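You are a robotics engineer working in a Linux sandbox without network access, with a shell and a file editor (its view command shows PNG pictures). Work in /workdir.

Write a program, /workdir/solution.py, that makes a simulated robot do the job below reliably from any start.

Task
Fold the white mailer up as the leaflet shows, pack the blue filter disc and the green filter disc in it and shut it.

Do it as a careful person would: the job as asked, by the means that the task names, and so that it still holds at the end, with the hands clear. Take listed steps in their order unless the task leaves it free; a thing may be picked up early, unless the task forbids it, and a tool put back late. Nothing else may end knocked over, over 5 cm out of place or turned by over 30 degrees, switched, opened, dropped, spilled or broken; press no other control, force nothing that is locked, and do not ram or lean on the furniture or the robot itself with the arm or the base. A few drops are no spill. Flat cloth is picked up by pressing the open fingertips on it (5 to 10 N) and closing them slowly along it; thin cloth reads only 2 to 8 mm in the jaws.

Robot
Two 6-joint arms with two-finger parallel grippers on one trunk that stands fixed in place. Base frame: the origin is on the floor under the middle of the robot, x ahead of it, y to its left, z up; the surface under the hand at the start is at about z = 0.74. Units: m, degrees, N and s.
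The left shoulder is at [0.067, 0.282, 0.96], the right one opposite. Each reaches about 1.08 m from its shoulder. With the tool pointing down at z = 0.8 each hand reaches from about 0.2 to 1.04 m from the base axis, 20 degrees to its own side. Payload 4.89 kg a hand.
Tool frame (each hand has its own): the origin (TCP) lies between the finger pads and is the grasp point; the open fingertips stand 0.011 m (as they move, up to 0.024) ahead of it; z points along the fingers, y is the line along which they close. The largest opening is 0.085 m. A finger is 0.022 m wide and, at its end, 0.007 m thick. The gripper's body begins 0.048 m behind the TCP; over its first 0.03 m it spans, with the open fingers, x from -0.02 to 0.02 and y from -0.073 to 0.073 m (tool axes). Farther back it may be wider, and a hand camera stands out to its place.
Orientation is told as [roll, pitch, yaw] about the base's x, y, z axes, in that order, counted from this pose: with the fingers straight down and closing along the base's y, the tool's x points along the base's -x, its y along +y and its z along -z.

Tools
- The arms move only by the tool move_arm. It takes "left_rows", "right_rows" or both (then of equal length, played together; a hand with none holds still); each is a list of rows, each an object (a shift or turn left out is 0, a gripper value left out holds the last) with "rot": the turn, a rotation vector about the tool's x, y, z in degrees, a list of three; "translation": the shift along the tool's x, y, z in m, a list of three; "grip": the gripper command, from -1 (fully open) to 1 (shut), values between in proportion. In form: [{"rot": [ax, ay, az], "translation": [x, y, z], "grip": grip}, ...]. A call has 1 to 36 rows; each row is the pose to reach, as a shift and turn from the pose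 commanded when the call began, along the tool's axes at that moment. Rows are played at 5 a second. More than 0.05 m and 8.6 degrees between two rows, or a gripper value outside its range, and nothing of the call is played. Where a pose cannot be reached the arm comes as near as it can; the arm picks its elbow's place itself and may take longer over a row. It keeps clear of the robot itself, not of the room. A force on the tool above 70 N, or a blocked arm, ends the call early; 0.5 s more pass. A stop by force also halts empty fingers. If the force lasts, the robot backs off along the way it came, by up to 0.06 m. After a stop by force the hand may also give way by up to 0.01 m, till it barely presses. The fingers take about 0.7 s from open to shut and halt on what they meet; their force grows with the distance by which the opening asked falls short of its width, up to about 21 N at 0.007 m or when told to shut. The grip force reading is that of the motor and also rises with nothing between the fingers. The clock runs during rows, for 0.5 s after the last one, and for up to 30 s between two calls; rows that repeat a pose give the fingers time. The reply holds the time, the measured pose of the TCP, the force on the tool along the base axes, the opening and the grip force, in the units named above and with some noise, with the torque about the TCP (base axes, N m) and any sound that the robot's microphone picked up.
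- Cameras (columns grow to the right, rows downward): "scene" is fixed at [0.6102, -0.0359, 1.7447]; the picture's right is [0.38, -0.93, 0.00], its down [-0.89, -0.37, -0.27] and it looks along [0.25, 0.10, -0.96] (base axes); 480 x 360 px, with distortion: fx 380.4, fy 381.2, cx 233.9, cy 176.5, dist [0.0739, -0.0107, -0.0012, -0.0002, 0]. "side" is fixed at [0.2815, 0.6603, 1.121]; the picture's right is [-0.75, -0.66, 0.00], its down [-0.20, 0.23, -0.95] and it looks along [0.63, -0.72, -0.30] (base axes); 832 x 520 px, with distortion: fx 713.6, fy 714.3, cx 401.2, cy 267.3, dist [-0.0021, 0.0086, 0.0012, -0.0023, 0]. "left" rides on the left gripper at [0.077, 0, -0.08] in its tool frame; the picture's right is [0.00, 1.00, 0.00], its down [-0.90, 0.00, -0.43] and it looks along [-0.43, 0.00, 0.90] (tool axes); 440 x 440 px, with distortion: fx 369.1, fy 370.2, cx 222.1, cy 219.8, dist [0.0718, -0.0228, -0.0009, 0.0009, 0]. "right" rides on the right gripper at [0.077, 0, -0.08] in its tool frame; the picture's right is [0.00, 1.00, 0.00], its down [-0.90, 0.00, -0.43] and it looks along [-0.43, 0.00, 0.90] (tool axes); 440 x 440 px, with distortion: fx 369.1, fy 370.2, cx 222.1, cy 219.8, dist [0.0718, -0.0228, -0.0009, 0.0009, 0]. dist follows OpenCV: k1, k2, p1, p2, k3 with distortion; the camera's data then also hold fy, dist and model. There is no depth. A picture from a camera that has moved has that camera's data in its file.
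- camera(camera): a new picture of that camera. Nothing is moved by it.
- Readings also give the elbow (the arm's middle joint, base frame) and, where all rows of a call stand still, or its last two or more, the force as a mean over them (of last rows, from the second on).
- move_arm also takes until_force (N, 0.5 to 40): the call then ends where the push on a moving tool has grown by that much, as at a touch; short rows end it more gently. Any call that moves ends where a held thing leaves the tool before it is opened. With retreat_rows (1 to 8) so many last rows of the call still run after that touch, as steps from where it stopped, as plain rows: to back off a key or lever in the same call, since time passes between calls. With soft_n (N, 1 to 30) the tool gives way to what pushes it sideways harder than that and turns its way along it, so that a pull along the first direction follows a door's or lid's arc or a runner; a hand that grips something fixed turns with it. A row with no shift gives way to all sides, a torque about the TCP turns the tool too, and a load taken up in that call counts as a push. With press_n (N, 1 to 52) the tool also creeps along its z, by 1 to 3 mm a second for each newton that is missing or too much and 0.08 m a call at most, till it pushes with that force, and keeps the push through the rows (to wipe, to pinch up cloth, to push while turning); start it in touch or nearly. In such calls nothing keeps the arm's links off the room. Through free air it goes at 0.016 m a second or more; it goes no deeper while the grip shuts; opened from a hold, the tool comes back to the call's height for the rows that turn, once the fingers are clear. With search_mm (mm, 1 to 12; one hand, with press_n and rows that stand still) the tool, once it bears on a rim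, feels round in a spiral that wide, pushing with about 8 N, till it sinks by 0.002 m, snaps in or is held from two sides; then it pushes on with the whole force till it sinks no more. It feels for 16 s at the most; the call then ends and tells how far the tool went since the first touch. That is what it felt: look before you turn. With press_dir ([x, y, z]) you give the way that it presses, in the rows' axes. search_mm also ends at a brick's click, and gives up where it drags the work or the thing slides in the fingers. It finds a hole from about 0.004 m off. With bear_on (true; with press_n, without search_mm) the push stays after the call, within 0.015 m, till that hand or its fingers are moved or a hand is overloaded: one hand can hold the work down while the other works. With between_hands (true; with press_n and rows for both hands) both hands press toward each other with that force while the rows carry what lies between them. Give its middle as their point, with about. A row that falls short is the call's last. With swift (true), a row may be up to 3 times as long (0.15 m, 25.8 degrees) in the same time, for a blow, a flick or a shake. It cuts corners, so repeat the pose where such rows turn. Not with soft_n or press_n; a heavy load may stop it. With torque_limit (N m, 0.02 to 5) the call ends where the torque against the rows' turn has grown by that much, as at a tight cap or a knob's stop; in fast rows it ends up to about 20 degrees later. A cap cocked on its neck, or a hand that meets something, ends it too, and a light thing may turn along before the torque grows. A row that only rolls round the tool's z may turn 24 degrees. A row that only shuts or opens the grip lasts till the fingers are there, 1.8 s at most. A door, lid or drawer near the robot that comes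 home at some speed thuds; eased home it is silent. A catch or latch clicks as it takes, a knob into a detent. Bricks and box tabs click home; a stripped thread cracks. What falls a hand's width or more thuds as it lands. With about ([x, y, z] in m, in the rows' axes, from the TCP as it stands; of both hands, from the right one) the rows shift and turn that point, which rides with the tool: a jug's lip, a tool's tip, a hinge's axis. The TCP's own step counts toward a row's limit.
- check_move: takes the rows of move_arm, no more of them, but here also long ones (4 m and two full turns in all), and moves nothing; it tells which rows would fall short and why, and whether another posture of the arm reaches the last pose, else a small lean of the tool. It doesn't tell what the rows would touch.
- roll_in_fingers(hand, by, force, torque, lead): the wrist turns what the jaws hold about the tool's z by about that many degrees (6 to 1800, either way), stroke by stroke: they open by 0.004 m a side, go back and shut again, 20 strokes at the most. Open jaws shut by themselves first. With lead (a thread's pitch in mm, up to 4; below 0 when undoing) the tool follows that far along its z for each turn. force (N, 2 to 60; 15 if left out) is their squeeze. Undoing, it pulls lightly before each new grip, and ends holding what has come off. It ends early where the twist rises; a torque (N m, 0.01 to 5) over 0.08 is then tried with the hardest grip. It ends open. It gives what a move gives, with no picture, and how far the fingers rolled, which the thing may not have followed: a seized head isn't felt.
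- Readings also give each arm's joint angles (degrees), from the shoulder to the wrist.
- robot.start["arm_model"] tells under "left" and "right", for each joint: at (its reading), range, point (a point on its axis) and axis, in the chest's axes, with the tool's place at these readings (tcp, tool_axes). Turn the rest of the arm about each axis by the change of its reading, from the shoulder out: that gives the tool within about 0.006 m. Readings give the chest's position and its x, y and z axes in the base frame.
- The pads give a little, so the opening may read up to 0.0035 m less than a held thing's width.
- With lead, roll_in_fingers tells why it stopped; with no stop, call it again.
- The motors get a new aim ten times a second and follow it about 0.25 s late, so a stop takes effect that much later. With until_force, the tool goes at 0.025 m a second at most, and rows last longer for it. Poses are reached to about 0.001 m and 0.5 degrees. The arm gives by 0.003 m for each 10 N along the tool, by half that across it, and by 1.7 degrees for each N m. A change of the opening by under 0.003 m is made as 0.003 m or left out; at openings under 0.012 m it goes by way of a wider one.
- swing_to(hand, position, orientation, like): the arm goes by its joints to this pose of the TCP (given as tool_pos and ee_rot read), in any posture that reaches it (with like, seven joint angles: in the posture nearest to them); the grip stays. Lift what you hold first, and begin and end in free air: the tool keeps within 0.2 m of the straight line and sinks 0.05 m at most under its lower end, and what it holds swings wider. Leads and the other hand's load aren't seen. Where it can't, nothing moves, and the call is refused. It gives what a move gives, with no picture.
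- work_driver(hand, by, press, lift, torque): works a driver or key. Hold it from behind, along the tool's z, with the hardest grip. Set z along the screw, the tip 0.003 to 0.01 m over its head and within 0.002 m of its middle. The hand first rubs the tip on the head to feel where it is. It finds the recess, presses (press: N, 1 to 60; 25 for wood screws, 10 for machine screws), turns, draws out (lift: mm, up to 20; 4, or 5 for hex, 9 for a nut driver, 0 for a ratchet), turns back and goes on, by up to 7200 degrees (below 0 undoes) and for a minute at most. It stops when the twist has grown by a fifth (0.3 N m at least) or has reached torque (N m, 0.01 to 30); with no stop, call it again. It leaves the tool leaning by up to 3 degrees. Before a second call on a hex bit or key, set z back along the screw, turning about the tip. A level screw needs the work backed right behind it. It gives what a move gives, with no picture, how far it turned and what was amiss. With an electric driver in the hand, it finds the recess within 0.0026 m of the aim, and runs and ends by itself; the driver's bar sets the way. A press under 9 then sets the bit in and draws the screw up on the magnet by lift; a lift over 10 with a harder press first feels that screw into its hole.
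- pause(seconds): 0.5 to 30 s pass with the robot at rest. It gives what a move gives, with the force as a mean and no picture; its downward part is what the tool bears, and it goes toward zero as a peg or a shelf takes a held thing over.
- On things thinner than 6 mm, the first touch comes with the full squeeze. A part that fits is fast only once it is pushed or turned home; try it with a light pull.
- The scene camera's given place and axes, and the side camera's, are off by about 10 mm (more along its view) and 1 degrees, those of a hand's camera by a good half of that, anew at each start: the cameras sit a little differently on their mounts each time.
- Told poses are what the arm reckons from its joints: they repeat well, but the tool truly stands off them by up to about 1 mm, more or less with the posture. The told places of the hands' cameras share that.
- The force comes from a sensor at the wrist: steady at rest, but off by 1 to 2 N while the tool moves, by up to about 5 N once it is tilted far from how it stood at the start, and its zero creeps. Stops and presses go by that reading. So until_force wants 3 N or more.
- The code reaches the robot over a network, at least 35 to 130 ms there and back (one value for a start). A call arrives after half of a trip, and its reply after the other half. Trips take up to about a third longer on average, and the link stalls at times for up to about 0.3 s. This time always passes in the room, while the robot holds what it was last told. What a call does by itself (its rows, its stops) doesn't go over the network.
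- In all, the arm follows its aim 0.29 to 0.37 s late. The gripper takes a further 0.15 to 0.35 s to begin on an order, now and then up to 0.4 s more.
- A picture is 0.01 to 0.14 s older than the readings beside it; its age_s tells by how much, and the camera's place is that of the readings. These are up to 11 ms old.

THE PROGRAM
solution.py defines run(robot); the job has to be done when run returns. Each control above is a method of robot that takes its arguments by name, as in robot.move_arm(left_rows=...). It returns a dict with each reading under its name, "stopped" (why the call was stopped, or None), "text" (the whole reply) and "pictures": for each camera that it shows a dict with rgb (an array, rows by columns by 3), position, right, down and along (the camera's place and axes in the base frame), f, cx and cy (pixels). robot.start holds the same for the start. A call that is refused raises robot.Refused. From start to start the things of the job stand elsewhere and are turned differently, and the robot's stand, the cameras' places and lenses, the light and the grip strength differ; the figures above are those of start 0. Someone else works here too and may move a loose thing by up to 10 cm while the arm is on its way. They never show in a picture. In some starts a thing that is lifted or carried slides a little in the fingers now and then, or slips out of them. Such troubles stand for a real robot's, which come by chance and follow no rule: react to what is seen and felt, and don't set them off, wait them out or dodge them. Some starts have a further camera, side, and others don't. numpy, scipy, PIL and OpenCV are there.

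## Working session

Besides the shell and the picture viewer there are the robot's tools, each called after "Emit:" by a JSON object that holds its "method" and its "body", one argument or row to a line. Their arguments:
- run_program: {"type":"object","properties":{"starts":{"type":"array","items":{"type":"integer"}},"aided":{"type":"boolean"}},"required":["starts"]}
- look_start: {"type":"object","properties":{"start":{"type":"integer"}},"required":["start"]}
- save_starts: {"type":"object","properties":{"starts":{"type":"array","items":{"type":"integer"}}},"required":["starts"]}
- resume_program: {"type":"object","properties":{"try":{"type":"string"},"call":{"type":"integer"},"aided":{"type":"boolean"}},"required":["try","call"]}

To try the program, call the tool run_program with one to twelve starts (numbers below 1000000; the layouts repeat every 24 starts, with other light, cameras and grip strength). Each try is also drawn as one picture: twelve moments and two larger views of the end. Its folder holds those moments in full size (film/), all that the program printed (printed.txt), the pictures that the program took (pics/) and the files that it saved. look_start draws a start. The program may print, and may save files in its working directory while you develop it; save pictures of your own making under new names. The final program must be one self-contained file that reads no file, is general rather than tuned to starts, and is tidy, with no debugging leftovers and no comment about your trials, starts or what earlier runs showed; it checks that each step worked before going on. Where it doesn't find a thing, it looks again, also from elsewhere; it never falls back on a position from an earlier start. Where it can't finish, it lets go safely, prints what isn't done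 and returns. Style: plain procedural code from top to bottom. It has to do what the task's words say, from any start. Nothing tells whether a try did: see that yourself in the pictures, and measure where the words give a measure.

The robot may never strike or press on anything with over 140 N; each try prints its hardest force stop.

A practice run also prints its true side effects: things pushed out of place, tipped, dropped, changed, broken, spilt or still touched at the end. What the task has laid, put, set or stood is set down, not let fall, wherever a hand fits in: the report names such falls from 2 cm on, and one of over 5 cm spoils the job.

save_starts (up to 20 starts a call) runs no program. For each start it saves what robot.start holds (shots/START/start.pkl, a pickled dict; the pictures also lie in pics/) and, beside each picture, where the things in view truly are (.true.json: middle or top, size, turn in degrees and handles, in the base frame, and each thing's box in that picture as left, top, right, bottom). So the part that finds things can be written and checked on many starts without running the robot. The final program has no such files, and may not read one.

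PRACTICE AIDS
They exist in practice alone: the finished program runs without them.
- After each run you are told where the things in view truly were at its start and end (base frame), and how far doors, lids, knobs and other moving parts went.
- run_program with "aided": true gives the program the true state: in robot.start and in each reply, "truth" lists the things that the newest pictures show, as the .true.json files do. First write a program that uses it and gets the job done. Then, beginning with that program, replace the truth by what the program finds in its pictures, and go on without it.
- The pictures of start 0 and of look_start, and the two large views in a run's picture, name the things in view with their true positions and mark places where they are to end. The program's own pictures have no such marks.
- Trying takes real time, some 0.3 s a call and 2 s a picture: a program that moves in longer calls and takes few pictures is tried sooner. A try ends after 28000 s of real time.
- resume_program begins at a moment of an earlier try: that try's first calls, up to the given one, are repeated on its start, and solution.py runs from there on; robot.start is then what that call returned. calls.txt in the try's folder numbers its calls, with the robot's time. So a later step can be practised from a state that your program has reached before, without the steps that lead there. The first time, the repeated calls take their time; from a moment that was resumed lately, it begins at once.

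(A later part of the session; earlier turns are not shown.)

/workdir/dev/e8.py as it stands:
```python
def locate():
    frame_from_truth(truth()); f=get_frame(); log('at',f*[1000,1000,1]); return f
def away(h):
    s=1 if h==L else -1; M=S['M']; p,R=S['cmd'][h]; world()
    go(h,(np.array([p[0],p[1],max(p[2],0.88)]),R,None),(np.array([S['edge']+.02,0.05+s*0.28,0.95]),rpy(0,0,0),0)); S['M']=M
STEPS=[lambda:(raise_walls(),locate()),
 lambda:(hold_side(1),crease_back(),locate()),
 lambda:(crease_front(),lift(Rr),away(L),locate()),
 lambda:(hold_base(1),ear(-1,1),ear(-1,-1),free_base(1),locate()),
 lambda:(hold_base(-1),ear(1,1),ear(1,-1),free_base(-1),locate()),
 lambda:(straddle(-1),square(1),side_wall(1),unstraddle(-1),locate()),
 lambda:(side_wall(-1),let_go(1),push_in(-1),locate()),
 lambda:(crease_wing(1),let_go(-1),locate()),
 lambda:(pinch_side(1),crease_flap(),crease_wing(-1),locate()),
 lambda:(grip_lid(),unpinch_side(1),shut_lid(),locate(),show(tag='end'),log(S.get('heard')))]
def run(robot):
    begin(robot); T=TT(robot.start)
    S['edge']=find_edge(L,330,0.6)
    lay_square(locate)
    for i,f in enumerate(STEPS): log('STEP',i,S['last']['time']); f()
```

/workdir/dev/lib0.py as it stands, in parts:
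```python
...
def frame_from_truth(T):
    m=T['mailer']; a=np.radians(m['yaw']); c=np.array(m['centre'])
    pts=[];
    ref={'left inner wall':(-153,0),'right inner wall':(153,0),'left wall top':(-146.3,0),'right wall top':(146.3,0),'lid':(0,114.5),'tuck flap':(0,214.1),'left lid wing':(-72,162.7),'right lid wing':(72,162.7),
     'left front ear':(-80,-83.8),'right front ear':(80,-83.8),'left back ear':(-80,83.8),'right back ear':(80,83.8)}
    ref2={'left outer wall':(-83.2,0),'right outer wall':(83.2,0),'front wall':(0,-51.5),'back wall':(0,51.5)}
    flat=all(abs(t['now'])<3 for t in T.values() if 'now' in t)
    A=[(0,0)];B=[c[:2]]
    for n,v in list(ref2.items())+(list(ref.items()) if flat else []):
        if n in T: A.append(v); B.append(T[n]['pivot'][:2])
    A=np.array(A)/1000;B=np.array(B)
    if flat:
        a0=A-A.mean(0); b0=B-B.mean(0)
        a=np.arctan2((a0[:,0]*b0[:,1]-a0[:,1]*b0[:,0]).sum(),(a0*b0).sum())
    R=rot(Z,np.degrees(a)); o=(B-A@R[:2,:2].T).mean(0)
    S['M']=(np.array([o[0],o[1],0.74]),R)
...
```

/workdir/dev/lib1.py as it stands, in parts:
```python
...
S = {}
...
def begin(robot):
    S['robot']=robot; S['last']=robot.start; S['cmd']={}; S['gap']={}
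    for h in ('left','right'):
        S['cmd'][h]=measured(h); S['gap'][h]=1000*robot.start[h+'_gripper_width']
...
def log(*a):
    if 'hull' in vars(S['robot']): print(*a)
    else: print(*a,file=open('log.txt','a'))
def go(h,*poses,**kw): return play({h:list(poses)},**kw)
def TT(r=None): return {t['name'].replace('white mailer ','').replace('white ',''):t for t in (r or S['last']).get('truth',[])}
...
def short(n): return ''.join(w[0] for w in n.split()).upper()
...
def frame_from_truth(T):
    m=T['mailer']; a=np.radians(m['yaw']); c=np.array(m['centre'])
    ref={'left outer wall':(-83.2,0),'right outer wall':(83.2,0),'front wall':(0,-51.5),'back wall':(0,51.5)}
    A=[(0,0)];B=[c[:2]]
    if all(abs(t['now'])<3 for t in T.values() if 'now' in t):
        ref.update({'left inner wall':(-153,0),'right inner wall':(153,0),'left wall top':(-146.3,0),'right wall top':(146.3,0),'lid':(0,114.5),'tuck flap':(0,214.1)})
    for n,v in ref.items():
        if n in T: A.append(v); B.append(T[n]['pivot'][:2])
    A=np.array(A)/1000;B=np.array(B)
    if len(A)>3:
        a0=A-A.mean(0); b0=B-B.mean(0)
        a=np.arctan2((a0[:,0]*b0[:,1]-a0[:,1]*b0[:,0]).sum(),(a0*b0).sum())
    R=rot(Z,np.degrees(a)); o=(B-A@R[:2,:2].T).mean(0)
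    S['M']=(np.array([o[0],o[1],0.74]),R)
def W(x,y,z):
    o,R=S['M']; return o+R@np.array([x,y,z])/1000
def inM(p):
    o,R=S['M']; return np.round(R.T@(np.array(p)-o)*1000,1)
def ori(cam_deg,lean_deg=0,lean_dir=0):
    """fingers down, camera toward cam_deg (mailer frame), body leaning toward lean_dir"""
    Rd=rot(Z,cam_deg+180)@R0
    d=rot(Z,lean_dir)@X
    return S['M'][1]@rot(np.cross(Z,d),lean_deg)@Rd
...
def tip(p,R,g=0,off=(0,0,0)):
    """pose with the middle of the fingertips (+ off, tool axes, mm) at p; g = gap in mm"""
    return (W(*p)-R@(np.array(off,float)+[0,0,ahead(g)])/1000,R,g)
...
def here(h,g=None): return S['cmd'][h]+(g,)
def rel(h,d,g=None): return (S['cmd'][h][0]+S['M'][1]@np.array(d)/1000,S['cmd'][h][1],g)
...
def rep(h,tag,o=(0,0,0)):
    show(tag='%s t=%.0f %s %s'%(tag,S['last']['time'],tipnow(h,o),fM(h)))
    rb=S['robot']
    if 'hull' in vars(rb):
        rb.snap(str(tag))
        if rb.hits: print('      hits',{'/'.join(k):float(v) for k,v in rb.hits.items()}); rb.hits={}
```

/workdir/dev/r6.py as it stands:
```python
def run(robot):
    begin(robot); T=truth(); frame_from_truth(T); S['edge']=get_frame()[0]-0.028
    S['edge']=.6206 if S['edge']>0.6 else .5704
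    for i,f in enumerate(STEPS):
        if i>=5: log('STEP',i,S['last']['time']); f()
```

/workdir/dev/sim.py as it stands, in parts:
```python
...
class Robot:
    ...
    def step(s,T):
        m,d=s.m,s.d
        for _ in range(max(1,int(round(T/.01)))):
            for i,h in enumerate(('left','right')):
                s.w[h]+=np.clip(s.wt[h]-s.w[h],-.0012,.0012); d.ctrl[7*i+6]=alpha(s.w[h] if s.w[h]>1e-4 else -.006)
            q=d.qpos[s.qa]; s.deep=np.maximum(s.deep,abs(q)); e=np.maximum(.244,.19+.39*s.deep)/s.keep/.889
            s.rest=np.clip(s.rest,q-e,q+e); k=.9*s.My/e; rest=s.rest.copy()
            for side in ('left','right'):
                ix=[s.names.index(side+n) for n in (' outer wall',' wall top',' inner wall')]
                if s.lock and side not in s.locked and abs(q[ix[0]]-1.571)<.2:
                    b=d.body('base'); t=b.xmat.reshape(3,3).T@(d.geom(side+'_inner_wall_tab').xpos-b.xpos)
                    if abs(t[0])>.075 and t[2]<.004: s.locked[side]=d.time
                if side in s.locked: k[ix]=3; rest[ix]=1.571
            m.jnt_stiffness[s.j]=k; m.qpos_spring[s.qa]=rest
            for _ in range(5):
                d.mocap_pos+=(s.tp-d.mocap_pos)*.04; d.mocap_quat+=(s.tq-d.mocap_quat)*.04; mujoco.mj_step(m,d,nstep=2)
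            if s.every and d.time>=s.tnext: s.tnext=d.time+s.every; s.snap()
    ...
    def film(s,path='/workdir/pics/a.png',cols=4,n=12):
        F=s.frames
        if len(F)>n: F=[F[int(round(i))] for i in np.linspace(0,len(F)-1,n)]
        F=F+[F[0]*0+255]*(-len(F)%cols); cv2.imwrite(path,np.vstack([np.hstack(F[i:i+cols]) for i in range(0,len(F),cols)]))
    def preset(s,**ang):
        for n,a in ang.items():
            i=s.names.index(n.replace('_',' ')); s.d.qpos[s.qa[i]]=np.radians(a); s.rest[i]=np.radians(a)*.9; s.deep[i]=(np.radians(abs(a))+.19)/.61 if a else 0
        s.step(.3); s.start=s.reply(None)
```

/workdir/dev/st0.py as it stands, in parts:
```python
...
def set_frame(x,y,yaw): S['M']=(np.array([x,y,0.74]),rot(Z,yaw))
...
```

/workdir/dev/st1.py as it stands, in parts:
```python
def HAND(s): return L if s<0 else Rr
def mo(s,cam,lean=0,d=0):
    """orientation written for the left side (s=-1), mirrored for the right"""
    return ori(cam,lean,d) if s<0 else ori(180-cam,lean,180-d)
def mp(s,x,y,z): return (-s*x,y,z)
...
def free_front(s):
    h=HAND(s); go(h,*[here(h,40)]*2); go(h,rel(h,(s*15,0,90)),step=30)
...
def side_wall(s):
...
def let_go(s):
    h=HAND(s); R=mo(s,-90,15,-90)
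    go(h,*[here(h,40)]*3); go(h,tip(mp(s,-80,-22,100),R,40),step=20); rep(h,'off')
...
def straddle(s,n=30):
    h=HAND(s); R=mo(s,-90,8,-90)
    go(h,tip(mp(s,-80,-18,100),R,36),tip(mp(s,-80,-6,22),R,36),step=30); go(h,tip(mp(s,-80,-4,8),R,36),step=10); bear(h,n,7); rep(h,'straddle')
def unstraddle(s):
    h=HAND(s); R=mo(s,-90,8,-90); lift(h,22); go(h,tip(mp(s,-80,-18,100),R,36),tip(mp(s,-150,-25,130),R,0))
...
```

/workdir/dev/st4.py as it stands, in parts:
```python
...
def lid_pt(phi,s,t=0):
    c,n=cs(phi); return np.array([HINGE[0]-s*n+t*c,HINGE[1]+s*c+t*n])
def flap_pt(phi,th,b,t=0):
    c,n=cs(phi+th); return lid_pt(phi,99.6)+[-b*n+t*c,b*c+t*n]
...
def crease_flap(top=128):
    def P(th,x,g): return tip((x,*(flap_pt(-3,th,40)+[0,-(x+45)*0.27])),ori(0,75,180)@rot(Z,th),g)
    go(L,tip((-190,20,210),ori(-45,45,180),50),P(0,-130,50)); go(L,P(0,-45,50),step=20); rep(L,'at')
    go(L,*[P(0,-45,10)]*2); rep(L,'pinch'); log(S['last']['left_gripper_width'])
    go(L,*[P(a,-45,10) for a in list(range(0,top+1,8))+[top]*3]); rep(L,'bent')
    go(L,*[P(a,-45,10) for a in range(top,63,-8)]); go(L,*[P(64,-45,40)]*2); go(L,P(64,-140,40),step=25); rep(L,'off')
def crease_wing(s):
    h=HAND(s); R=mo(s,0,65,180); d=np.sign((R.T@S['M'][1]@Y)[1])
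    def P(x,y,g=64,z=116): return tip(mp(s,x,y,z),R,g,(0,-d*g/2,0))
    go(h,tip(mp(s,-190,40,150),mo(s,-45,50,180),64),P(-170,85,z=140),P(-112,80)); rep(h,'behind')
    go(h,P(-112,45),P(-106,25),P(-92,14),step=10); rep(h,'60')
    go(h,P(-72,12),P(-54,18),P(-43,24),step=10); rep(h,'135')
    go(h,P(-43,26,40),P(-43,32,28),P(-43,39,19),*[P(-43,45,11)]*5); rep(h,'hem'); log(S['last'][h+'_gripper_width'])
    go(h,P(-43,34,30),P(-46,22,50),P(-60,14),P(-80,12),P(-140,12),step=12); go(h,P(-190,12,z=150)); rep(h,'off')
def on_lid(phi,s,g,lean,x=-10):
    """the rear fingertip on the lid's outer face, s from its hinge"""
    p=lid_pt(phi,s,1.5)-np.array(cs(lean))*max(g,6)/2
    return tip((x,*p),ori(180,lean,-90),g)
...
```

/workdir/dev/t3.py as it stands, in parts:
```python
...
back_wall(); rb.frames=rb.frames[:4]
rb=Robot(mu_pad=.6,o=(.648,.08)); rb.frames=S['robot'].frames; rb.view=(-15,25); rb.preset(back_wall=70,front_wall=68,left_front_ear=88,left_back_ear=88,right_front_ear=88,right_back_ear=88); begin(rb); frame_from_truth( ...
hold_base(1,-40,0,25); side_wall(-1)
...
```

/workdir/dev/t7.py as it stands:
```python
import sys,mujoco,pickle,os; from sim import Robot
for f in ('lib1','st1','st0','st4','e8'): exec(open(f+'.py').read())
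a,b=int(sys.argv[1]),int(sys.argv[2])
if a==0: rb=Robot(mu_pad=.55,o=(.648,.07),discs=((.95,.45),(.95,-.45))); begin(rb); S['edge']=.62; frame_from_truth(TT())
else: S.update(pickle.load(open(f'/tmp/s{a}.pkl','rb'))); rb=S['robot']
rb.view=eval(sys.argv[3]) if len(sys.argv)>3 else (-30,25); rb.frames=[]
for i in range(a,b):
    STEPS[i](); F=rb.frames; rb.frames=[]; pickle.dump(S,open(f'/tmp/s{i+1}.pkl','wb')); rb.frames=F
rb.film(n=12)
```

View /workdir/runs/028_start4/film.png

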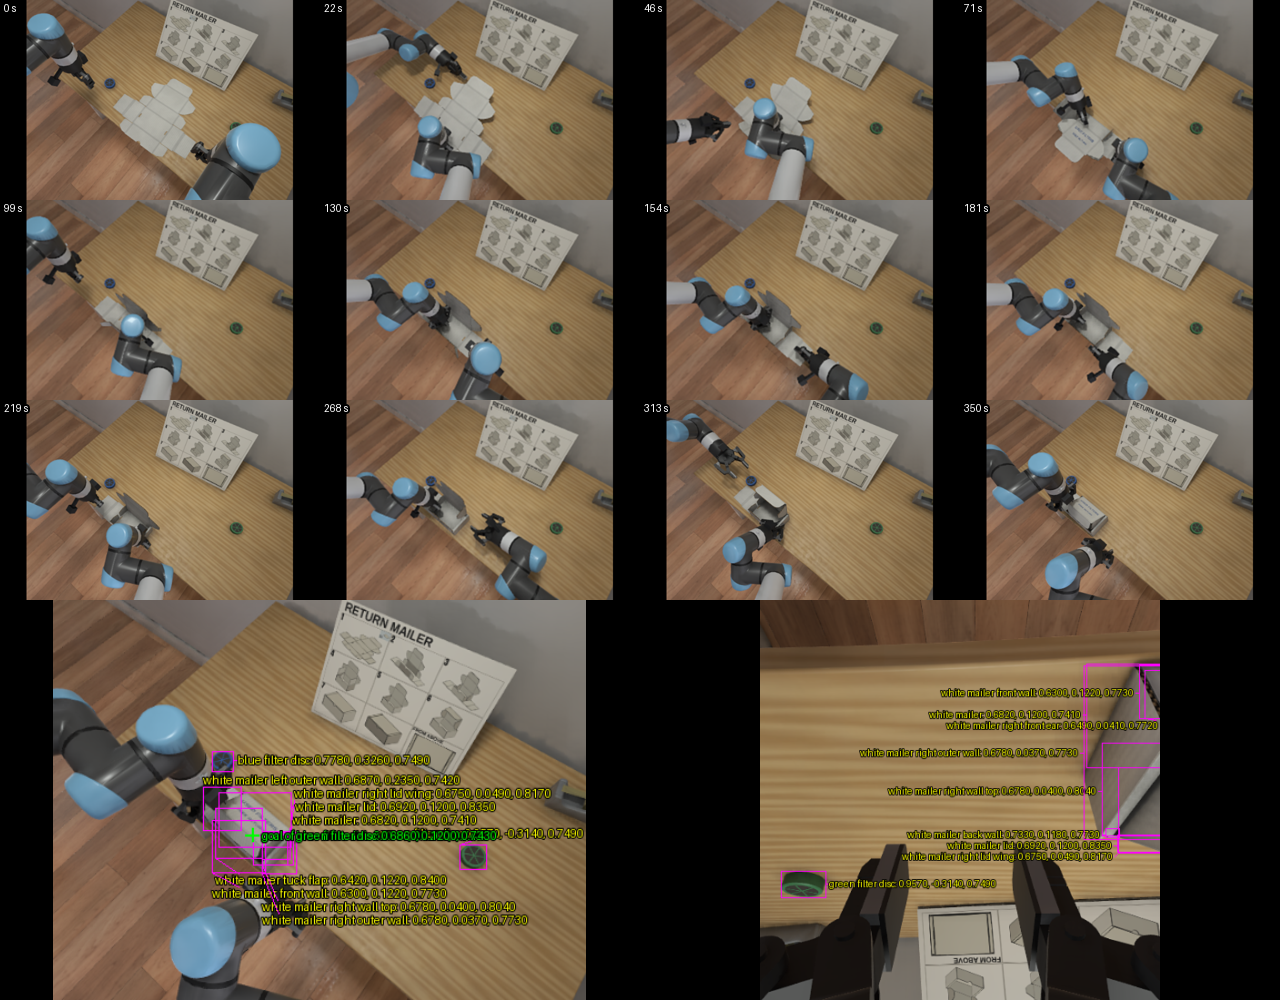

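```bash
cd /workdir/dev; cat >> st4.py <<'EOF'
def roof(phi,a=40,b=29,th=118,x=-10):
    """rear fingertip on the lid, a from the ridge; front one on the flap, b from it"""
    p,q=lid_pt(phi,99.6-a,1.5),flap_pt(phi,th,b,1.5); d=p-q
    return tip((x,*(p+q)/2),ori(180,np.degrees(np.arctan2(d[1],d[0])),-90),np.hypot(*d))
def pinch_side(s):
    h=HAND(s); R=mo(s,-90,45,-90)
    go(h,tip(mp(s,-170,-90,140),mo(s,-90,30,-90),40),tip(mp(s,-80,-55,100),R,40)); go(h,tip(mp(s,-80,-20,60),R,40),tip(mp(s,-80,-5,43),R,40),step=20)
    go(h,*[tip(mp(s,-80,-5,44),R,0)]*2); go(h,rel(h,(0,0,-3))); rep(h,'pinch'); log(S['last'][h+'_gripper_width'])
def unpinch_side(s):
    h=HAND(s); R=mo(s,-90,45,-90)
    go(h,tip(mp(s,-80,-5,44),R,0)); go(h,*[here(h,20)]*2); go(h,tip(mp(s,-80,-22,64),R,20),tip(mp(s,-82,-60,92),R,20),tip(mp(s,-190,-90,140),mo(s,-90,30,-90),20),step=25)
def grip_lid(f=26):
    g=roof(0)[2]
    go(L,tip((-170,10,240),ori(-90,30,180),g),tip((-110,50,240),ori(180,15,150),g),on_lid(-14,130,g,-20)); go(L,on_lid(-12,92,g,-25),step=15); rep(L,'behind')
    go(L,on_lid(-3,75,g,-35),step=8); rep(L,'roof')
    go(L,roof(8),step=8); rep(L,'folded')
    go(L,*[roof(a) for a in range(14,f+1,6)],step=8); rep(L,f)
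def shut_lid():
    g=roof(0)[2]
    for b in (38,50,62,68): go(L,roof(b-6),roof(b),step=8); rep(L,b)
    go(L,on_lid(72,64,g,5),on_lid(76,68,g,-15),step=8); rep(L,'rel')
    for a in (82,88,92):
        go(L,on_lid(a,68,g,-15),step=8); rep(L,a)
    go(L,rel(L,(0,0,30)),step=8); go(L,rel(L,(-50,0,50))); rep(L,'off')
EOF
cat > t8.py <<'EOF'
import sys,mujoco,pickle,os; from sim import Robot
for f in ('lib1','st1','st0','st4'): exec(open(f+'.py').read())
def show(T=None,tag=''):
    T=T or TT(); m=T['mailer']; print(tag,'|',inM(m['centre']),m['yaw'],m['tilt'],' '.join('%s=%.0f'%(short(n),T[n]['now']) for n in ('back wall','front wall','lid','tuck flap','left lid wing','right lid wing')))
if not os.path.exists('/tmp/lid.pkl'):
    rb=Robot(mu_pad=.55,o=(.68,.13),discs=((.68,.16),(.68,.1)))
    for i in (0,1): rb.d.qpos[rb.m.jnt_qposadr[rb.m.body('disc%d'%i).jntadr[0]]+2]+=.004
    A=dict(back_wall=88.5,front_wall=88.5)
    for s in ('left','right'):
        for n in ('front_ear','back_ear','outer_wall','wall_top','inner_wall'): A[s+'_'+n]=90
    rb.locked={'left':0,'right':0}; rb.preset(**A)
    begin(rb); S['edge']=.62; frame_from_truth(TT())
    R=mo(-1,-90,15,-90); go(L,tip((-80,-22,100),R,40),tip((-80,0,32),R,40)); go(L,*[tip((-80,0,32),R,0)]*3); go(L,tip((-80,0,24),R,0),step=3); rep(L,'pinch')
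    crease_wing(1); let_go(-1); frame_from_truth(TT()); pinch_side(1); crease_flap(); crease_wing(-1); rb.frames=[]; pickle.dump(S,open('/tmp/lid.pkl','wb'))
S.update(pickle.load(open('/tmp/lid.pkl','rb'))); rb=S['robot']
rb.view=eval(sys.argv[1]) if len(sys.argv)>1 else (-30,25)
if len(sys.argv)>2: S['M']=(W(*eval(sys.argv[2])),S['M'][1])
grip_lid(); unpinch_side(1); rep(Rr,'free'); shut_lid()
rb.film(n=12)
EOF
rm -f /tmp/lid.pkl; time python t8.py "(-80,15)"
```

```text
pinch t=4 [-80.   -0.6  31.1] [ 0.2  1.7 18.4] | [-0.1 -0.2  1.5] -89.9 0 BW=88 FW=88 L=-0 TF=-0 LLW=-0 RLW=-0
behind t=8 [112. 112. 116.] [-0. -0. -0.] | [-0.1 -0.5  1.5] -90.0 0 BW=88 FW=88 L=-0 TF=-0 LLW=-0 RLW=-0
60 t=10 [ 92.8  46.3 116. ] [ 2.4  1.7 -0.7] | [ 0.4 -1.7  3.1] -90.7 1 BW=92 FW=88 L=7 TF=-0 LLW=-0 RLW=60
135 t=12 [ 42.4  55.5 116.1] [ 0.5 -1.2  0.4] | [ 0.1 -0.3  1.6] -89.9 0 BW=83 FW=88 L=-5 TF=-0 LLW=-0 RLW=121
hem t=14 [ 42.7  50.6 115.9] [-0.3 -0.3  0.4] | [ 0.6 -0.4  1.6] -90.1 0 BW=87 FW=88 L=2 TF=-0 LLW=-0 RLW=166
0.011836116549339033
off t=17 [190.  44. 150.] [0. 0. 0.] | [ 0.4 -0.3  1.6] -90.1 0 BW=83 FW=88 L=-2 TF=-0 LLW=-0 RLW=91
off t=20 [-80. -22. 100.] [ 0. -0.  0.] | [ 0.4 -0.3  1.6] -90.1 0 BW=83 FW=88 L=-2 TF=-0 LLW=-0 RLW=91
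pinch t=26 [79.9 -5.7 44.9] [-0.5  2.4 13.6] | [-0.1 -0.2  1.6] -90.0 0 BW=83 FW=89 L=-1 TF=-0 LLW=-0 RLW=91
0.00948535562045238
at t=31 [-45.   58.8 203.9] [ 0.  0. -0.] | [ 0.  -0.5  1.6] -90.0 0 BW=83 FW=87 L=-1 TF=-0 LLW=-0 RLW=91
      hits {'front_wall/rightinna': 0.1}
pinch t=32 [-45.   58.8 203.9] [-0.  0.  0.] | [ 0.  -0.5  1.6] -90.0 0 BW=86 FW=87 L=1 TF=-0 LLW=-0 RLW=91
0.010032208861146983
bent t=37 [-45.1  23.8 141.6] [-0.  -0.8  2.6] | [0.3 0.4 1.6] -90.4 0 BW=84 FW=86 L=9 TF=119 LLW=-6 RLW=91
      hits {'front_wall/rightinna': 0.3, 'left_lid_wing/leftcpla': 0.9}
off t=41 [-140.    21.7  209. ] [-0.  0.  0.] | [ 0.  -0.1  1.6] -90.0 0 BW=87 FW=86 L=2 TF=59 LLW=-1 RLW=91
      hits {'left_lid_wing/leftcpla': 0.8, 'front_wall/rightinna': 0.4}
behind t=44 [-112.  112.  116.] [ 0. -0. -0.] | [0.  0.  1.6] -90.0 0 BW=87 FW=86 L=2 TF=59 LLW=-1 RLW=91
60 t=46 [-92.8  46.4 116. ] [-2.3  2.  -0.9] | [-0.5 -0.7  4. ] -89.5 1 BW=92 FW=86 L=7 TF=59 LLW=59 RLW=91
      hits {'front_wall/rightinna': 0.1}
135 t=48 [-42.4  55.4 116.2] [-0.5 -1.1  0.3] | [0.2 0.8 1.6] -90.4 0 BW=82 FW=86 L=-5 TF=59 LLW=116 RLW=91
hem t=50 [-42.7  50.7 115.8] [ 0.  -0.2 -0.4] | [-0.5  0.3  1.8] -90.0 0 BW=87 FW=86 L=2 TF=59 LLW=166 RLW=91
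0.011809504107647924
off t=53 [-190.   44.  150.] [-0.  0.  0.] | [0.1 0.3 1.6] -90.2 0 BW=83 FW=86 L=-1 TF=59 LLW=90 RLW=91
      hits {'front_wall/rightinna': 0.2}
behind t=59 [-10.   54.4 163.3] [-0.1 -0.1  2.2] | [0.  0.3 1.6] -90.2 0 BW=85 FW=86 L=3 TF=77 LLW=90 RLW=91
      hits {'front_wall/rightinna': 0.2}
roof t=60 [-10.   40.9 150.8] [ 0.  -0.5  3.3] | [0.1 0.3 1.6] -90.2 0 BW=87 FW=86 L=7 TF=93 LLW=90 RLW=91
      hits {'front_wall/rightinna': 0.2}
folded t=61 [-10.  29. 136.] [-0.  -1.3  5. ] | [0.1 0.3 1.6] -90.2 0 BW=88 FW=86 L=14 TF=115 LLW=90 RLW=91
      hits {'front_wall/rightinna': 0.2}
26 t=63 [-10.    8.  124.8] [-0.  -1.7  4. ] | [0.1 0.4 1.6] -90.2 0 BW=88 FW=86 L=29 TF=115 LLW=90 RLW=91
      hits {'front_wall/rightinna': 0.2}
free t=67 [190. -90. 140.] [ 0. -0.  0.] | [0.1 0.8 1.6] -90.1 0 BW=89 FW=85 L=29 TF=115 LLW=90 RLW=91
38 t=68 [-10.   -3.6 114.7] [-0.2 -1.7  3.6] | [0.1 1.1 1.6] -90.1 0 BW=90 FW=85 L=39 TF=115 LLW=90 RLW=91
50 t=69 [-10.  -12.8 102. ] [-0.1 -1.4  3. ] | [0.2 3.4 1.6] -90.2 0 BW=92 FW=85 L=49 TF=114 LLW=90 RLW=91
62 t=70 [-10.  -19.1  87.7] [-0.  -0.9  2.2] | [0.1 3.6 1.6] -90.2 0 BW=92 FW=85 L=61 TF=113 LLW=90 RLW=91
68 t=71 [-10.  -21.3  80.5] [-0.  -1.   2.1] | [0.1 3.8 1.6] -90.2 0 BW=92 FW=85 L=67 TF=113 LLW=90 RLW=91
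rel t=73 [-10.  -32.3  87.6] [-0.1  1.1  2.3] | [ 0.  -2.5  1.6] -90.0 0 BW=92 FW=83 L=73 TF=98 LLW=90 RLW=91
82 t=73 [-10.  -34.6  80.6] [-0.1  1.   2.4] | [ 0.  -3.1  1.6] -90.0 0 BW=92 FW=83 L=80 TF=96 LLW=90 RLW=91
88 t=74 [-10.  -35.5  73.4] [-0.1  0.7  2.2] | [ 0.  -3.2  1.6] -90.0 0 BW=92 FW=83 L=87 TF=91 LLW=90 RLW=91
92 t=75 [-10.  -35.6  68.8] [-0.2  0.3  2.5] | [ 0.  -3.2  1.6] -90.0 0 BW=92 FW=83 L=92 TF=88 LLW=90 RLW=91
off t=77 [-60.  -35.7 147.8] [-0.  0.  0.] | [ 0.  -3.2  1.6] -90.0 0 BW=92 FW=83 L=92 TF=88 LLW=90 RLW=91
real	0m24.077s
user	0m23.978s
sys	0m0.104s
```

```bash
cd /workdir/dev; python - <<'EOF'
s=open('st4.py').read()
s=s.replace("tip(mp(s,-80,-20,60),R,40),tip(mp(s,-80,-5,43),R,40)","tip(mp(s,-80,-16,60),R,40),tip(mp(s,-80,1,43),R,40)").replace("mp(s,-80,-5,44)","mp(s,-80,1,44)").replace("tip(mp(s,-80,-22,64),R,20)","tip(mp(s,-80,-17,64),R,20)")
s+='''
def take_front(s,d=21):
    h=HAND(s); R=lambda:mo(s,180,15,180)
    go(h,tip(mp(s,-62,-56,120),R(),45),tip(mp(s,-47,-54,80),R(),45),tip(mp(s,-42,-52,32),R(),45),step=30)
    go(h,*[tip(mp(s,-42,-51.5,32),R(),g) for g in (30,15,0,0)]); rep(h,'grip'); log(S['last'][h+'_gripper_width'])
    set_frame(S['edge']+d/1000,0.07,-90)
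    go(h,tip(mp(s,-42,-51.5,32),R(),0),step=5); go(h,rel(h,(0,0,-3))); rep(h,'placed')
def square(s):
    h=HAND(s); R=mo(s,180)
    go(h,tip(mp(s,-170,20,200),mo(s,-90,20,180),85),tip(mp(s,-100,70,250),R,85),tip(mp(s,-30,72,240),R,85)); go(h,tip(mp(s,-30,72,200),R,85),step=20)
    go(h,tip(mp(s,-30,59,200),R,60),*[tip(mp(s,-30,59,200),R,g) for g in (45,30,18,6,6,6,6)]); rep(h,'sqb')
    go(h,*[here(h,40)]*2); go(h,tip(mp(s,-30,59,245),R,40),tip(mp(s,-170,-20,200),mo(s,-135,30,-135),72)); rep(h,'sqb')
'''
open('st4.py','w').write(s)
s=open('e8.py').read()
s=s.replace("(straddle(-1),square(1),side_wall(1),unstraddle(-1),locate())","(take_front(-1),square(1),side_wall(1),free_front(-1),locate())")
open('e8.py','w').write(s)
EOF
ls /tmp/s5.pkl && time python t7.py 5 7 | cut -c1-200
```

```text
/tmp/s5.pkl
grip t=113 [-42.  -51.5  32. ] [-0.2 -0.1  0.1] | [-0.6 -0.1  1.6] -90.7 0 BW=85 FW=90 LBE=85 LFE=85 RBE=85 RFE=85
0.0029403415119624706
placed t=115 [-42.1 -51.6  31. ] [ 0.5 -0.9  5.3] | [-0.6  0.   2.2] -90.1 2 BW=85 FW=91 LBE=85 LFE=85 RBE=85 RFE=85
sqb t=122 [ 30.  59. 200.] [0. 0. 0.] | [-0.6  0.   2.2] -90.1 2 BW=85 FW=91 LBE=85 LFE=85 RBE=85 RFE=85
sqb t=125 [170. -20. 200.] [ 0. -0. -0.] | [-0.6  0.   2.2] -90.1 2 BW=85 FW=91 LBE=85 LFE=85 RBE=85 RFE=85
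under t=128 [231.  -31.3 -24. ] [ 0.  0. -0.] | [-0.6 -0.1  2.2] -90.1 1 BW=85 FW=91 LBE=85 LFE=85 RBE=85 RFE=85
up t=129 [228.1 -25.4  21.9] [ 0.5 -1.3 -0.7] | [-1.1  1.1  2.2] -89.4 1 BW=85 FW=90 LBE=85 LFE=85 RBE=85 RFE=86 RIW=5 ROW=20 RWT=6
90 t=131 [128.4 -24.4 109.6] [ 1.  -0.2 -0.3] | [-0.7  0.3  2.6] -89.9 1 BW=85 FW=91 LBE=85 LFE=85 RBE=89 RFE=90 RIW=7 ROW=84 RWT=8
      hits {'right_inner_wall/rightfola': 1.9}
45 t=133 [ 91.1 -14.3 100.6] [ 1.9 -0.7  1.4] | [-1.1  0.5  1.9] -89.8 1 BW=85 FW=91 LBE=85 LFE=85 RBE=90 RFE=90 RIW=20 ROW=90 RWT=32
90 t=134 [79.7 -8.1 72.5] [ 0.2 -1.1  2.6] | [-1.1  0.6  1.5] -89.8 0 BW=85 FW=90 LBE=85 LFE=85 RBE=90 RFE=90 RIW=20 ROW=90 RWT=71
120 t=135 [79.  -4.9 55. ] [-0.1 -0.9  2.5] | [-1.1  0.5  1.6] -89.8 0 BW=85 FW=90 LBE=85 LFE=85 RBE=90 RFE=90 RIW=20 ROW=90 RWT=94
140 t=136 [78.9  0.2 35.9] [-0.8 -0.6  2.2] | [-1.   0.4  1.7] -89.8 1 BW=85 FW=90 LBE=85 LFE=85 RBE=90 RFE=90 RIW=36 ROW=90 RWT=99
hem t=137 [66.8  0.1 21.6] [-0.4 -0.3  1.3] | [-0.9  0.3  1.8] -89.9 1 BW=85 FW=91 LBE=85 LFE=85 RBE=90 RFE=90 RIW=54 ROW=89 RWT=97
30 t=138 [69.6  0.1 21.7] [-1.  -0.2  0.7] | [-0.9  0.2  1.8] -89.9 1 BW=85 FW=91 LBE=85 LFE=85 RBE=90 RFE=90 RIW=58 ROW=89 RWT=98
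24 t=138 [72.7  0.  23.5] [-1.2 -0.3 -0.7] | [-0.5  0.2  2.3] -89.9 1 BW=85 FW=91 LBE=85 LFE=85 RBE=90 RFE=90 RIW=64 ROW=89 RWT=98
19 t=139 [75.2  0.  26.9] [-1.3 -0.3 -1. ] | [-0.1  0.1  2.8] -90.0 2 BW=85 FW=91 LBE=85 LFE=85 RBE=90 RFE=90 RIW=69 ROW=89 RWT=98
14 t=139 [77.6  0.  30. ] [-1.6 -0.1 -1.1] | [ 0.3 -0.   3.2] -90.1 2 BW=85 FW=91 LBE=85 LFE=85 RBE=90 RFE=90 RIW=75 ROW=89 RWT=98
0 t=140 [80.1  0.1 31.3] [-1.4 -0.1 -3. ] | [0.4 0.1 3.6] -90.1 2 BW=85 FW=91 LBE=85 LFE=85 RBE=90 RFE=90 RIW=90 ROW=89 RWT=90
drag 0.00936628559979205 None t=141 [79.9 -0.1 28.1] [-0.5  1.9  7.8] | [-0.2 -0.3  2. ] -90.2 1 BW=85 FW=91 LBE=85 LFE=85 RBE=90 RFE=90 RIW=90 ROW=90 RWT=90
drag 0.009296184768561177 None t=142 [79.9  0.1 26.4] [-0.9  5.4 19.2] | [-0.2 -0.4  1.7] -90.2 1 BW=85 FW=91 LBE=85 LFE=85 RBE=90 RFE=90 RIW=90 ROW=90 RWT=91
drag 0.009398819828139402 None t=143 [79.9 -0.7 21. ] [-0.7  2.1 20.4] | [-0.3 -0.6  1.5] -90.2 0 BW=85 FW=90 LBE=85 LFE=85 RBE=90 RFE=90 RIW=90 ROW=90 RWT=91
drag 0.00934622930374895 None t=143 [79.8 -1.1 15. ] [-1.   0.8 20.1] | [-0.3 -0.7  1.5] -90.2 0 BW=85 FW=90 LBE=85 LFE=85 RBE=90 RFE=90 RIW=90 ROW=90 RWT=91
eased t=144 [79.8 -1.2 14.9] [-1.3  1.   4.7] | [-0.3 -0.6  1.7] -90.2 0 BW=85 FW=90 LBE=85 LFE=85 RBE=90 RFE=90 RIW=90 ROW=90 RWT=90
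at [639.8  70.3 -90. ]
under t=150 [-231.  -30.  -24.] [-0.  0. -0.] | [-0.  -0.   1.6] -89.9 0 BW=85 FW=90 LBE=85 LFE=85 RBE=90 RFE=90 RIW=90 ROW=90 RWT=90
up t=151 [-228.1  -25.4   22. ] [-0.5 -1.3 -0.6] | [-0.1  1.3  3.4] -90.6 1 BW=85 FW=90 LBE=85 LFE=85 LIW=5 LOW=18 LWT=5 RBE=90 RFE=90 RIW=90 ROW=90 RWT=90
90 t=153 [-128.4  -24.4  109.6] [-1.  -0.1 -0.2] | [0.1 0.1 3.1] -89.9 1 BW=85 FW=90 LBE=89 LFE=89 LIW=7 LOW=84 LWT=8 RBE=90 RFE=90 RIW=90 ROW=90 RWT=90
      hits {'left_inner_wall/leftfolb': 2.1}
45 t=155 [-91.1 -14.2 100.5] [-1.8 -0.2  1.1] | [0.5 0.4 1.7] -89.9 0 BW=85 FW=90 LBE=90 LFE=90 LIW=20 LOW=90 LWT=33 RBE=90 RFE=90 RIW=90 ROW=90 RWT=90
90 t=156 [-79.6  -8.3  72.6] [-0.2 -1.   2.5] | [0.2 0.7 1.6] -90.0 0 BW=85 FW=90 LBE=90 LFE=90 LIW=20 LOW=90 LWT=71 RBE=90 RFE=90 RIW=90 ROW=90 RWT=90
120 t=157 [-79.   -4.8  55. ] [ 0.1 -0.7  2.4] | [0.1 0.7 1.6] -90.0 0 BW=85 FW=90 LBE=90 LFE=90 LIW=20 LOW=90 LWT=94 RBE=90 RFE=90 RIW=90 ROW=90 RWT=90
140 t=158 [-78.9   0.2  35.9] [ 0.7 -0.4  2.1] | [-0.   0.7  1.6] -90.0 0 BW=85 FW=90 LBE=90 LFE=90 LIW=36 LOW=90 LWT=98 RBE=90 RFE=90 RIW=90 ROW=90 RWT=90
hem t=159 [-66.9   0.1  21.7] [-0.1 -0.1  1.4] | [-0.   0.6  1.6] -90.0 0 BW=85 FW=90 LBE=90 LFE=90 LIW=53 LOW=89 LWT=97 RBE=90 RFE=90 RIW=90 ROW=90 RWT=90
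30 t=160 [-69.6   0.   21.7] [ 0.3 -0.1  0.5] | [0.1 0.5 1.6] -90.0 0 BW=85 FW=90 LBE=90 LFE=90 LIW=57 LOW=90 LWT=98 RBE=90 RFE=90 RIW=90 ROW=90 RWT=90
24 t=160 [-72.7   0.   23.8] [ 0.5 -0.1  0.1] | [-0.1  0.5  2.6] -89.9 1 BW=85 FW=90 LBE=90 LFE=90 LIW=64 LOW=89 LWT=98 RBE=90 RFE=90 RIW=90 ROW=90 RWT=90
19 t=161 [-75.2   0.1  26.6] [ 0.7 -0.1 -0.9] | [-0.4  0.6  3.3] -89.9 1 BW=85 FW=90 LBE=90 LFE=90 LIW=70 LOW=89 LWT=97 RBE=90 RFE=90 RIW=90 ROW=90 RWT=90
14 t=162 [-77.6   0.   29.8] [ 0.9 -0.1 -1.4] | [-0.5  0.6  3.7] -89.9 1 BW=85 FW=90 LBE=90 LFE=90 LIW=77 LOW=89 LWT=96 RBE=90 RFE=90 RIW=90 ROW=90 RWT=90
0 t=162 [-80.2   0.   31.2] [ 1.1 -0.4 -3.5] | [-0.5  0.6  4.3] -90.0 1 BW=85 FW=90 LBE=90 LFE=90 LIW=90 LOW=89 LWT=90 RBE=90 RFE=90 RIW=90 ROW=90 RWT=90
drag 0.009475755433793961 None t=163 [-79.9  -0.2  26.7] [-0.7  0.3  3.5] | [0.3 0.4 1.6] -89.9 0 BW=85 FW=90 LBE=90 LFE=90 LIW=90 LOW=90 LWT=90 RBE=90 RFE=90 RIW=90 ROW=90 RWT=90
drag 0.009453679704793867 None t=164 [-79.8  -0.7  24.6] [ 0.3  1.3 20.9] | [0.3 0.3 1.5] -89.9 0 BW=85 FW=90 LBE=90 LFE=90 LIW=90 LOW=90 LWT=91 RBE=90 RFE=90 RIW=90 ROW=90 RWT=90
drag 0.009388580388989216 None t=165 [-79.8  -1.   18.6] [ 0.3  0.  20.6] | [0.3 0.2 1.5] -89.9 0 BW=85 FW=90 LBE=90 LFE=90 LIW=90 LOW=90 LWT=91 RBE=90 RFE=90 RIW=90 ROW=90 RWT=90
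drag 0.009319846583955271 None t=166 [-79.7  -1.   12.6] [-0.  -0.2 20.4] | [0.3 0.2 1.5] -89.9 0 BW=85 FW=90 LBE=90 LFE=90 LIW=90 LOW=90 LWT=91 RBE=90 RFE=90 RIW=90 ROW=90 RWT=90
eased t=166 [-79.8  -1.1  12.3] [-0.7  1.7 10.5] | [0.3 0.2 1.6] -89.8 0 BW=85 FW=90 LBE=90 LFE=90 LIW=90 LOW=90 LWT=91 RBE=90 RFE=90 RIW=90 ROW=90 RWT=90
off t=169 [ 80. -22. 100.] [-0. -0.  0.] | [ 0.4 -0.1  1.6] -89.9 0 BW=85 FW=89 LBE=90 LFE=90 LIW=90 LOW=90 LWT=90 RBE=90 RFE=90 RIW=90 ROW=90 RWT=90
pushed t=171 [-79.3  -1.7  10.6] [ 1.3 -0.5 12.6] | [ 1.  -0.7  2.1] -90.0 0 BW=85 FW=89 LBE=90 LFE=90 LIW=90 LOW=90 LWT=90 RBE=90 RFE=90 RIW=90 ROW=90 RWT=90
at [673.1 119.3 -90. ]
real	0m14.942s
user	0m15.057s
sys	0m0.076s
```

```bash
cd /workdir/dev; sed -i "s/go(h,tip(mp(s,-42,-51.5,32),R(),0),step=5); go(h,rel(h,(0,0,-3))); rep(h,'placed')/go(h,tip(mp(s,-42,-51.5,31.5),R(),0),step=5); rep(h,'placed')/" st4.py; cat lib1.py st1.py st0.py st4.py e8.py r6.py > ../solution.py
```

```text
(no output)
```

Emit:
{"method": "resume_program", "body": {
  "try": "027_start4",
  "call": 72,
  "aided": true
}}

```text
start 4: the program ran to its end; ended at 337 s after 101 calls; force stops 0; side effects: none; picture: runs/029_start4/film.png
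truly, at the start (base frame, m): white mailer middle [0.731, 0.006, 0.741], turned -87.0 degrees; blue filter disc middle [0.762, 0.321, 0.749], turned 98.0 degrees; white mailer inside top [0.735, 0.006, 0.743], turned -87.0 degrees; green filter disc middle [0.957, -0.314, 0.749], turned -62.0 degrees; white mailer left inner wall middle [0.722, 0.19, 0.741], turned to -0.0 degrees (shut 90.0, open 0.0); white mailer left wall top middle [0.724, 0.156, 0.741], turned to -0.0 degrees (shut 90.0, open 0.0); white mailer left front ear middle [0.645, 0.105, 0.741], turned to -0.0 degrees (shut 90.0, open 0.0); white mailer left outer wall middle [0.726, 0.121, 0.741], turned to -0.0 degrees (shut 90.0, open 0.0); white mailer left back ear middle [0.808, 0.113, 0.741], turned to 0.0 degrees (shut 90.0, open 0.0); white mailer right inner wall middle [0.74, -0.177, 0.741], turned to -0.0 degrees (shut 90.0, open 0.0); white mailer right wall top middle [0.739, -0.143, 0.741], turned to -0.0 degrees (shut 90.0, open 0.0); white mailer front wall middle [0.649, 0.002, 0.741], turned to 0.0 degrees (shut 90.0, open 0.0); white mailer right front ear middle [0.655, -0.1, 0.741], turned to -0.0 degrees (shut 90.0, open 0.0); white mailer right outer wall middle [0.737, -0.109, 0.741], turned to -0.0 degrees (shut 90.0, open 0.0); white mailer left lid wing middle [0.891, 0.109, 0.741], turned to 0.0 degrees (shut 90.0, open 0.0); white mailer back wall middle [0.814, 0.01, 0.741], turned to -0.0 degrees (shut 90.0, open 0.0)
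truly, at the end (base frame, m): white mailer middle [0.67, 0.121, 0.741], turned -89.0 degrees; blue filter disc middle [0.762, 0.321, 0.749], turned 98.0 degrees; white mailer inside top [0.674, 0.121, 0.743], turned -89.0 degrees; green filter disc middle [0.957, -0.314, 0.749], turned -62.0 degrees; white mailer left wall top middle [0.669, 0.202, 0.804], turned to 92.9 degrees (shut 90.0, open 0.0); white mailer lid middle [0.67, 0.121, 0.802], turned to 91.4 degrees (shut 90.0, open 0.0); white mailer left lid wing middle [0.671, 0.194, 0.779], turned to 89.0 degrees (shut 90.0, open 0.0); white mailer left inner wall middle [0.669, 0.198, 0.774], turned to 86.4 degrees (shut 90.0, open 0.0); white mailer left front ear middle [0.64, 0.201, 0.772], turned to 89.4 degrees (shut 90.0, open 0.0); white mailer left outer wall middle [0.669, 0.205, 0.773], turned to 89.6 degrees (shut 90.0, open 0.0); white mailer left back ear middle [0.697, 0.202, 0.771], turned to 89.5 degrees (shut 90.0, open 0.0); white mailer front wall middle [0.618, 0.121, 0.773], turned to 89.2 degrees (shut 90.0, open 0.0); white mailer back wall middle [0.721, 0.122, 0.773], turned to 91.2 degrees (shut 90.0, open 0.0); white mailer right wall top middle [0.671, 0.041, 0.805], turned to 83.1 degrees (shut 90.0, open 0.0); white mailer right front ear middle [0.641, 0.041, 0.772], turned to 89.4 degrees (shut 90.0, open 0.0); white mailer right lid wing middle [0.672, 0.049, 0.779], turned to 89.1 degrees (shut 90.0, open 0.0)
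truly, parts that move: white mailer left inner wall turns from 90 (shut) to 0 (open) degrees: -0 at the start, -0 to 99.1 on the way, 86.4 at the end; white mailer left wall top turns from 90 (shut) to 0 (open) degrees: -0 at the start, -0 to 99.5 on the way, 92.9 at the end; white mailer left front ear turns from 90 (shut) to 0 (open) degrees: -0 at the start, -0 to 90 on the way, 89.4 at the end; white mailer left outer wall turns from 90 (shut) to 0 (open) degrees: -0 at the start, -0 to 90.4 on the way, 89.6 at the end; white mailer left back ear turns from 90 (shut) to 0 (open) degrees: 0 at the start, 0 to 90 on the way, 89.5 at the end; white mailer right inner wall turns from 90 (shut) to 0 (open) degrees: -0 at the start, -0 to 110.1 on the way, 96.2 at the end; white mailer right wall top turns from 90 (shut) to 0 (open) degrees: -0 at the start, -0.9 to 99.2 on the way, 83.1 at the end; white mailer front wall turns from 90 (shut) to 0 (open) degrees: 0 at the start, 0 to 91.2 on the way, 89.2 at the end
```

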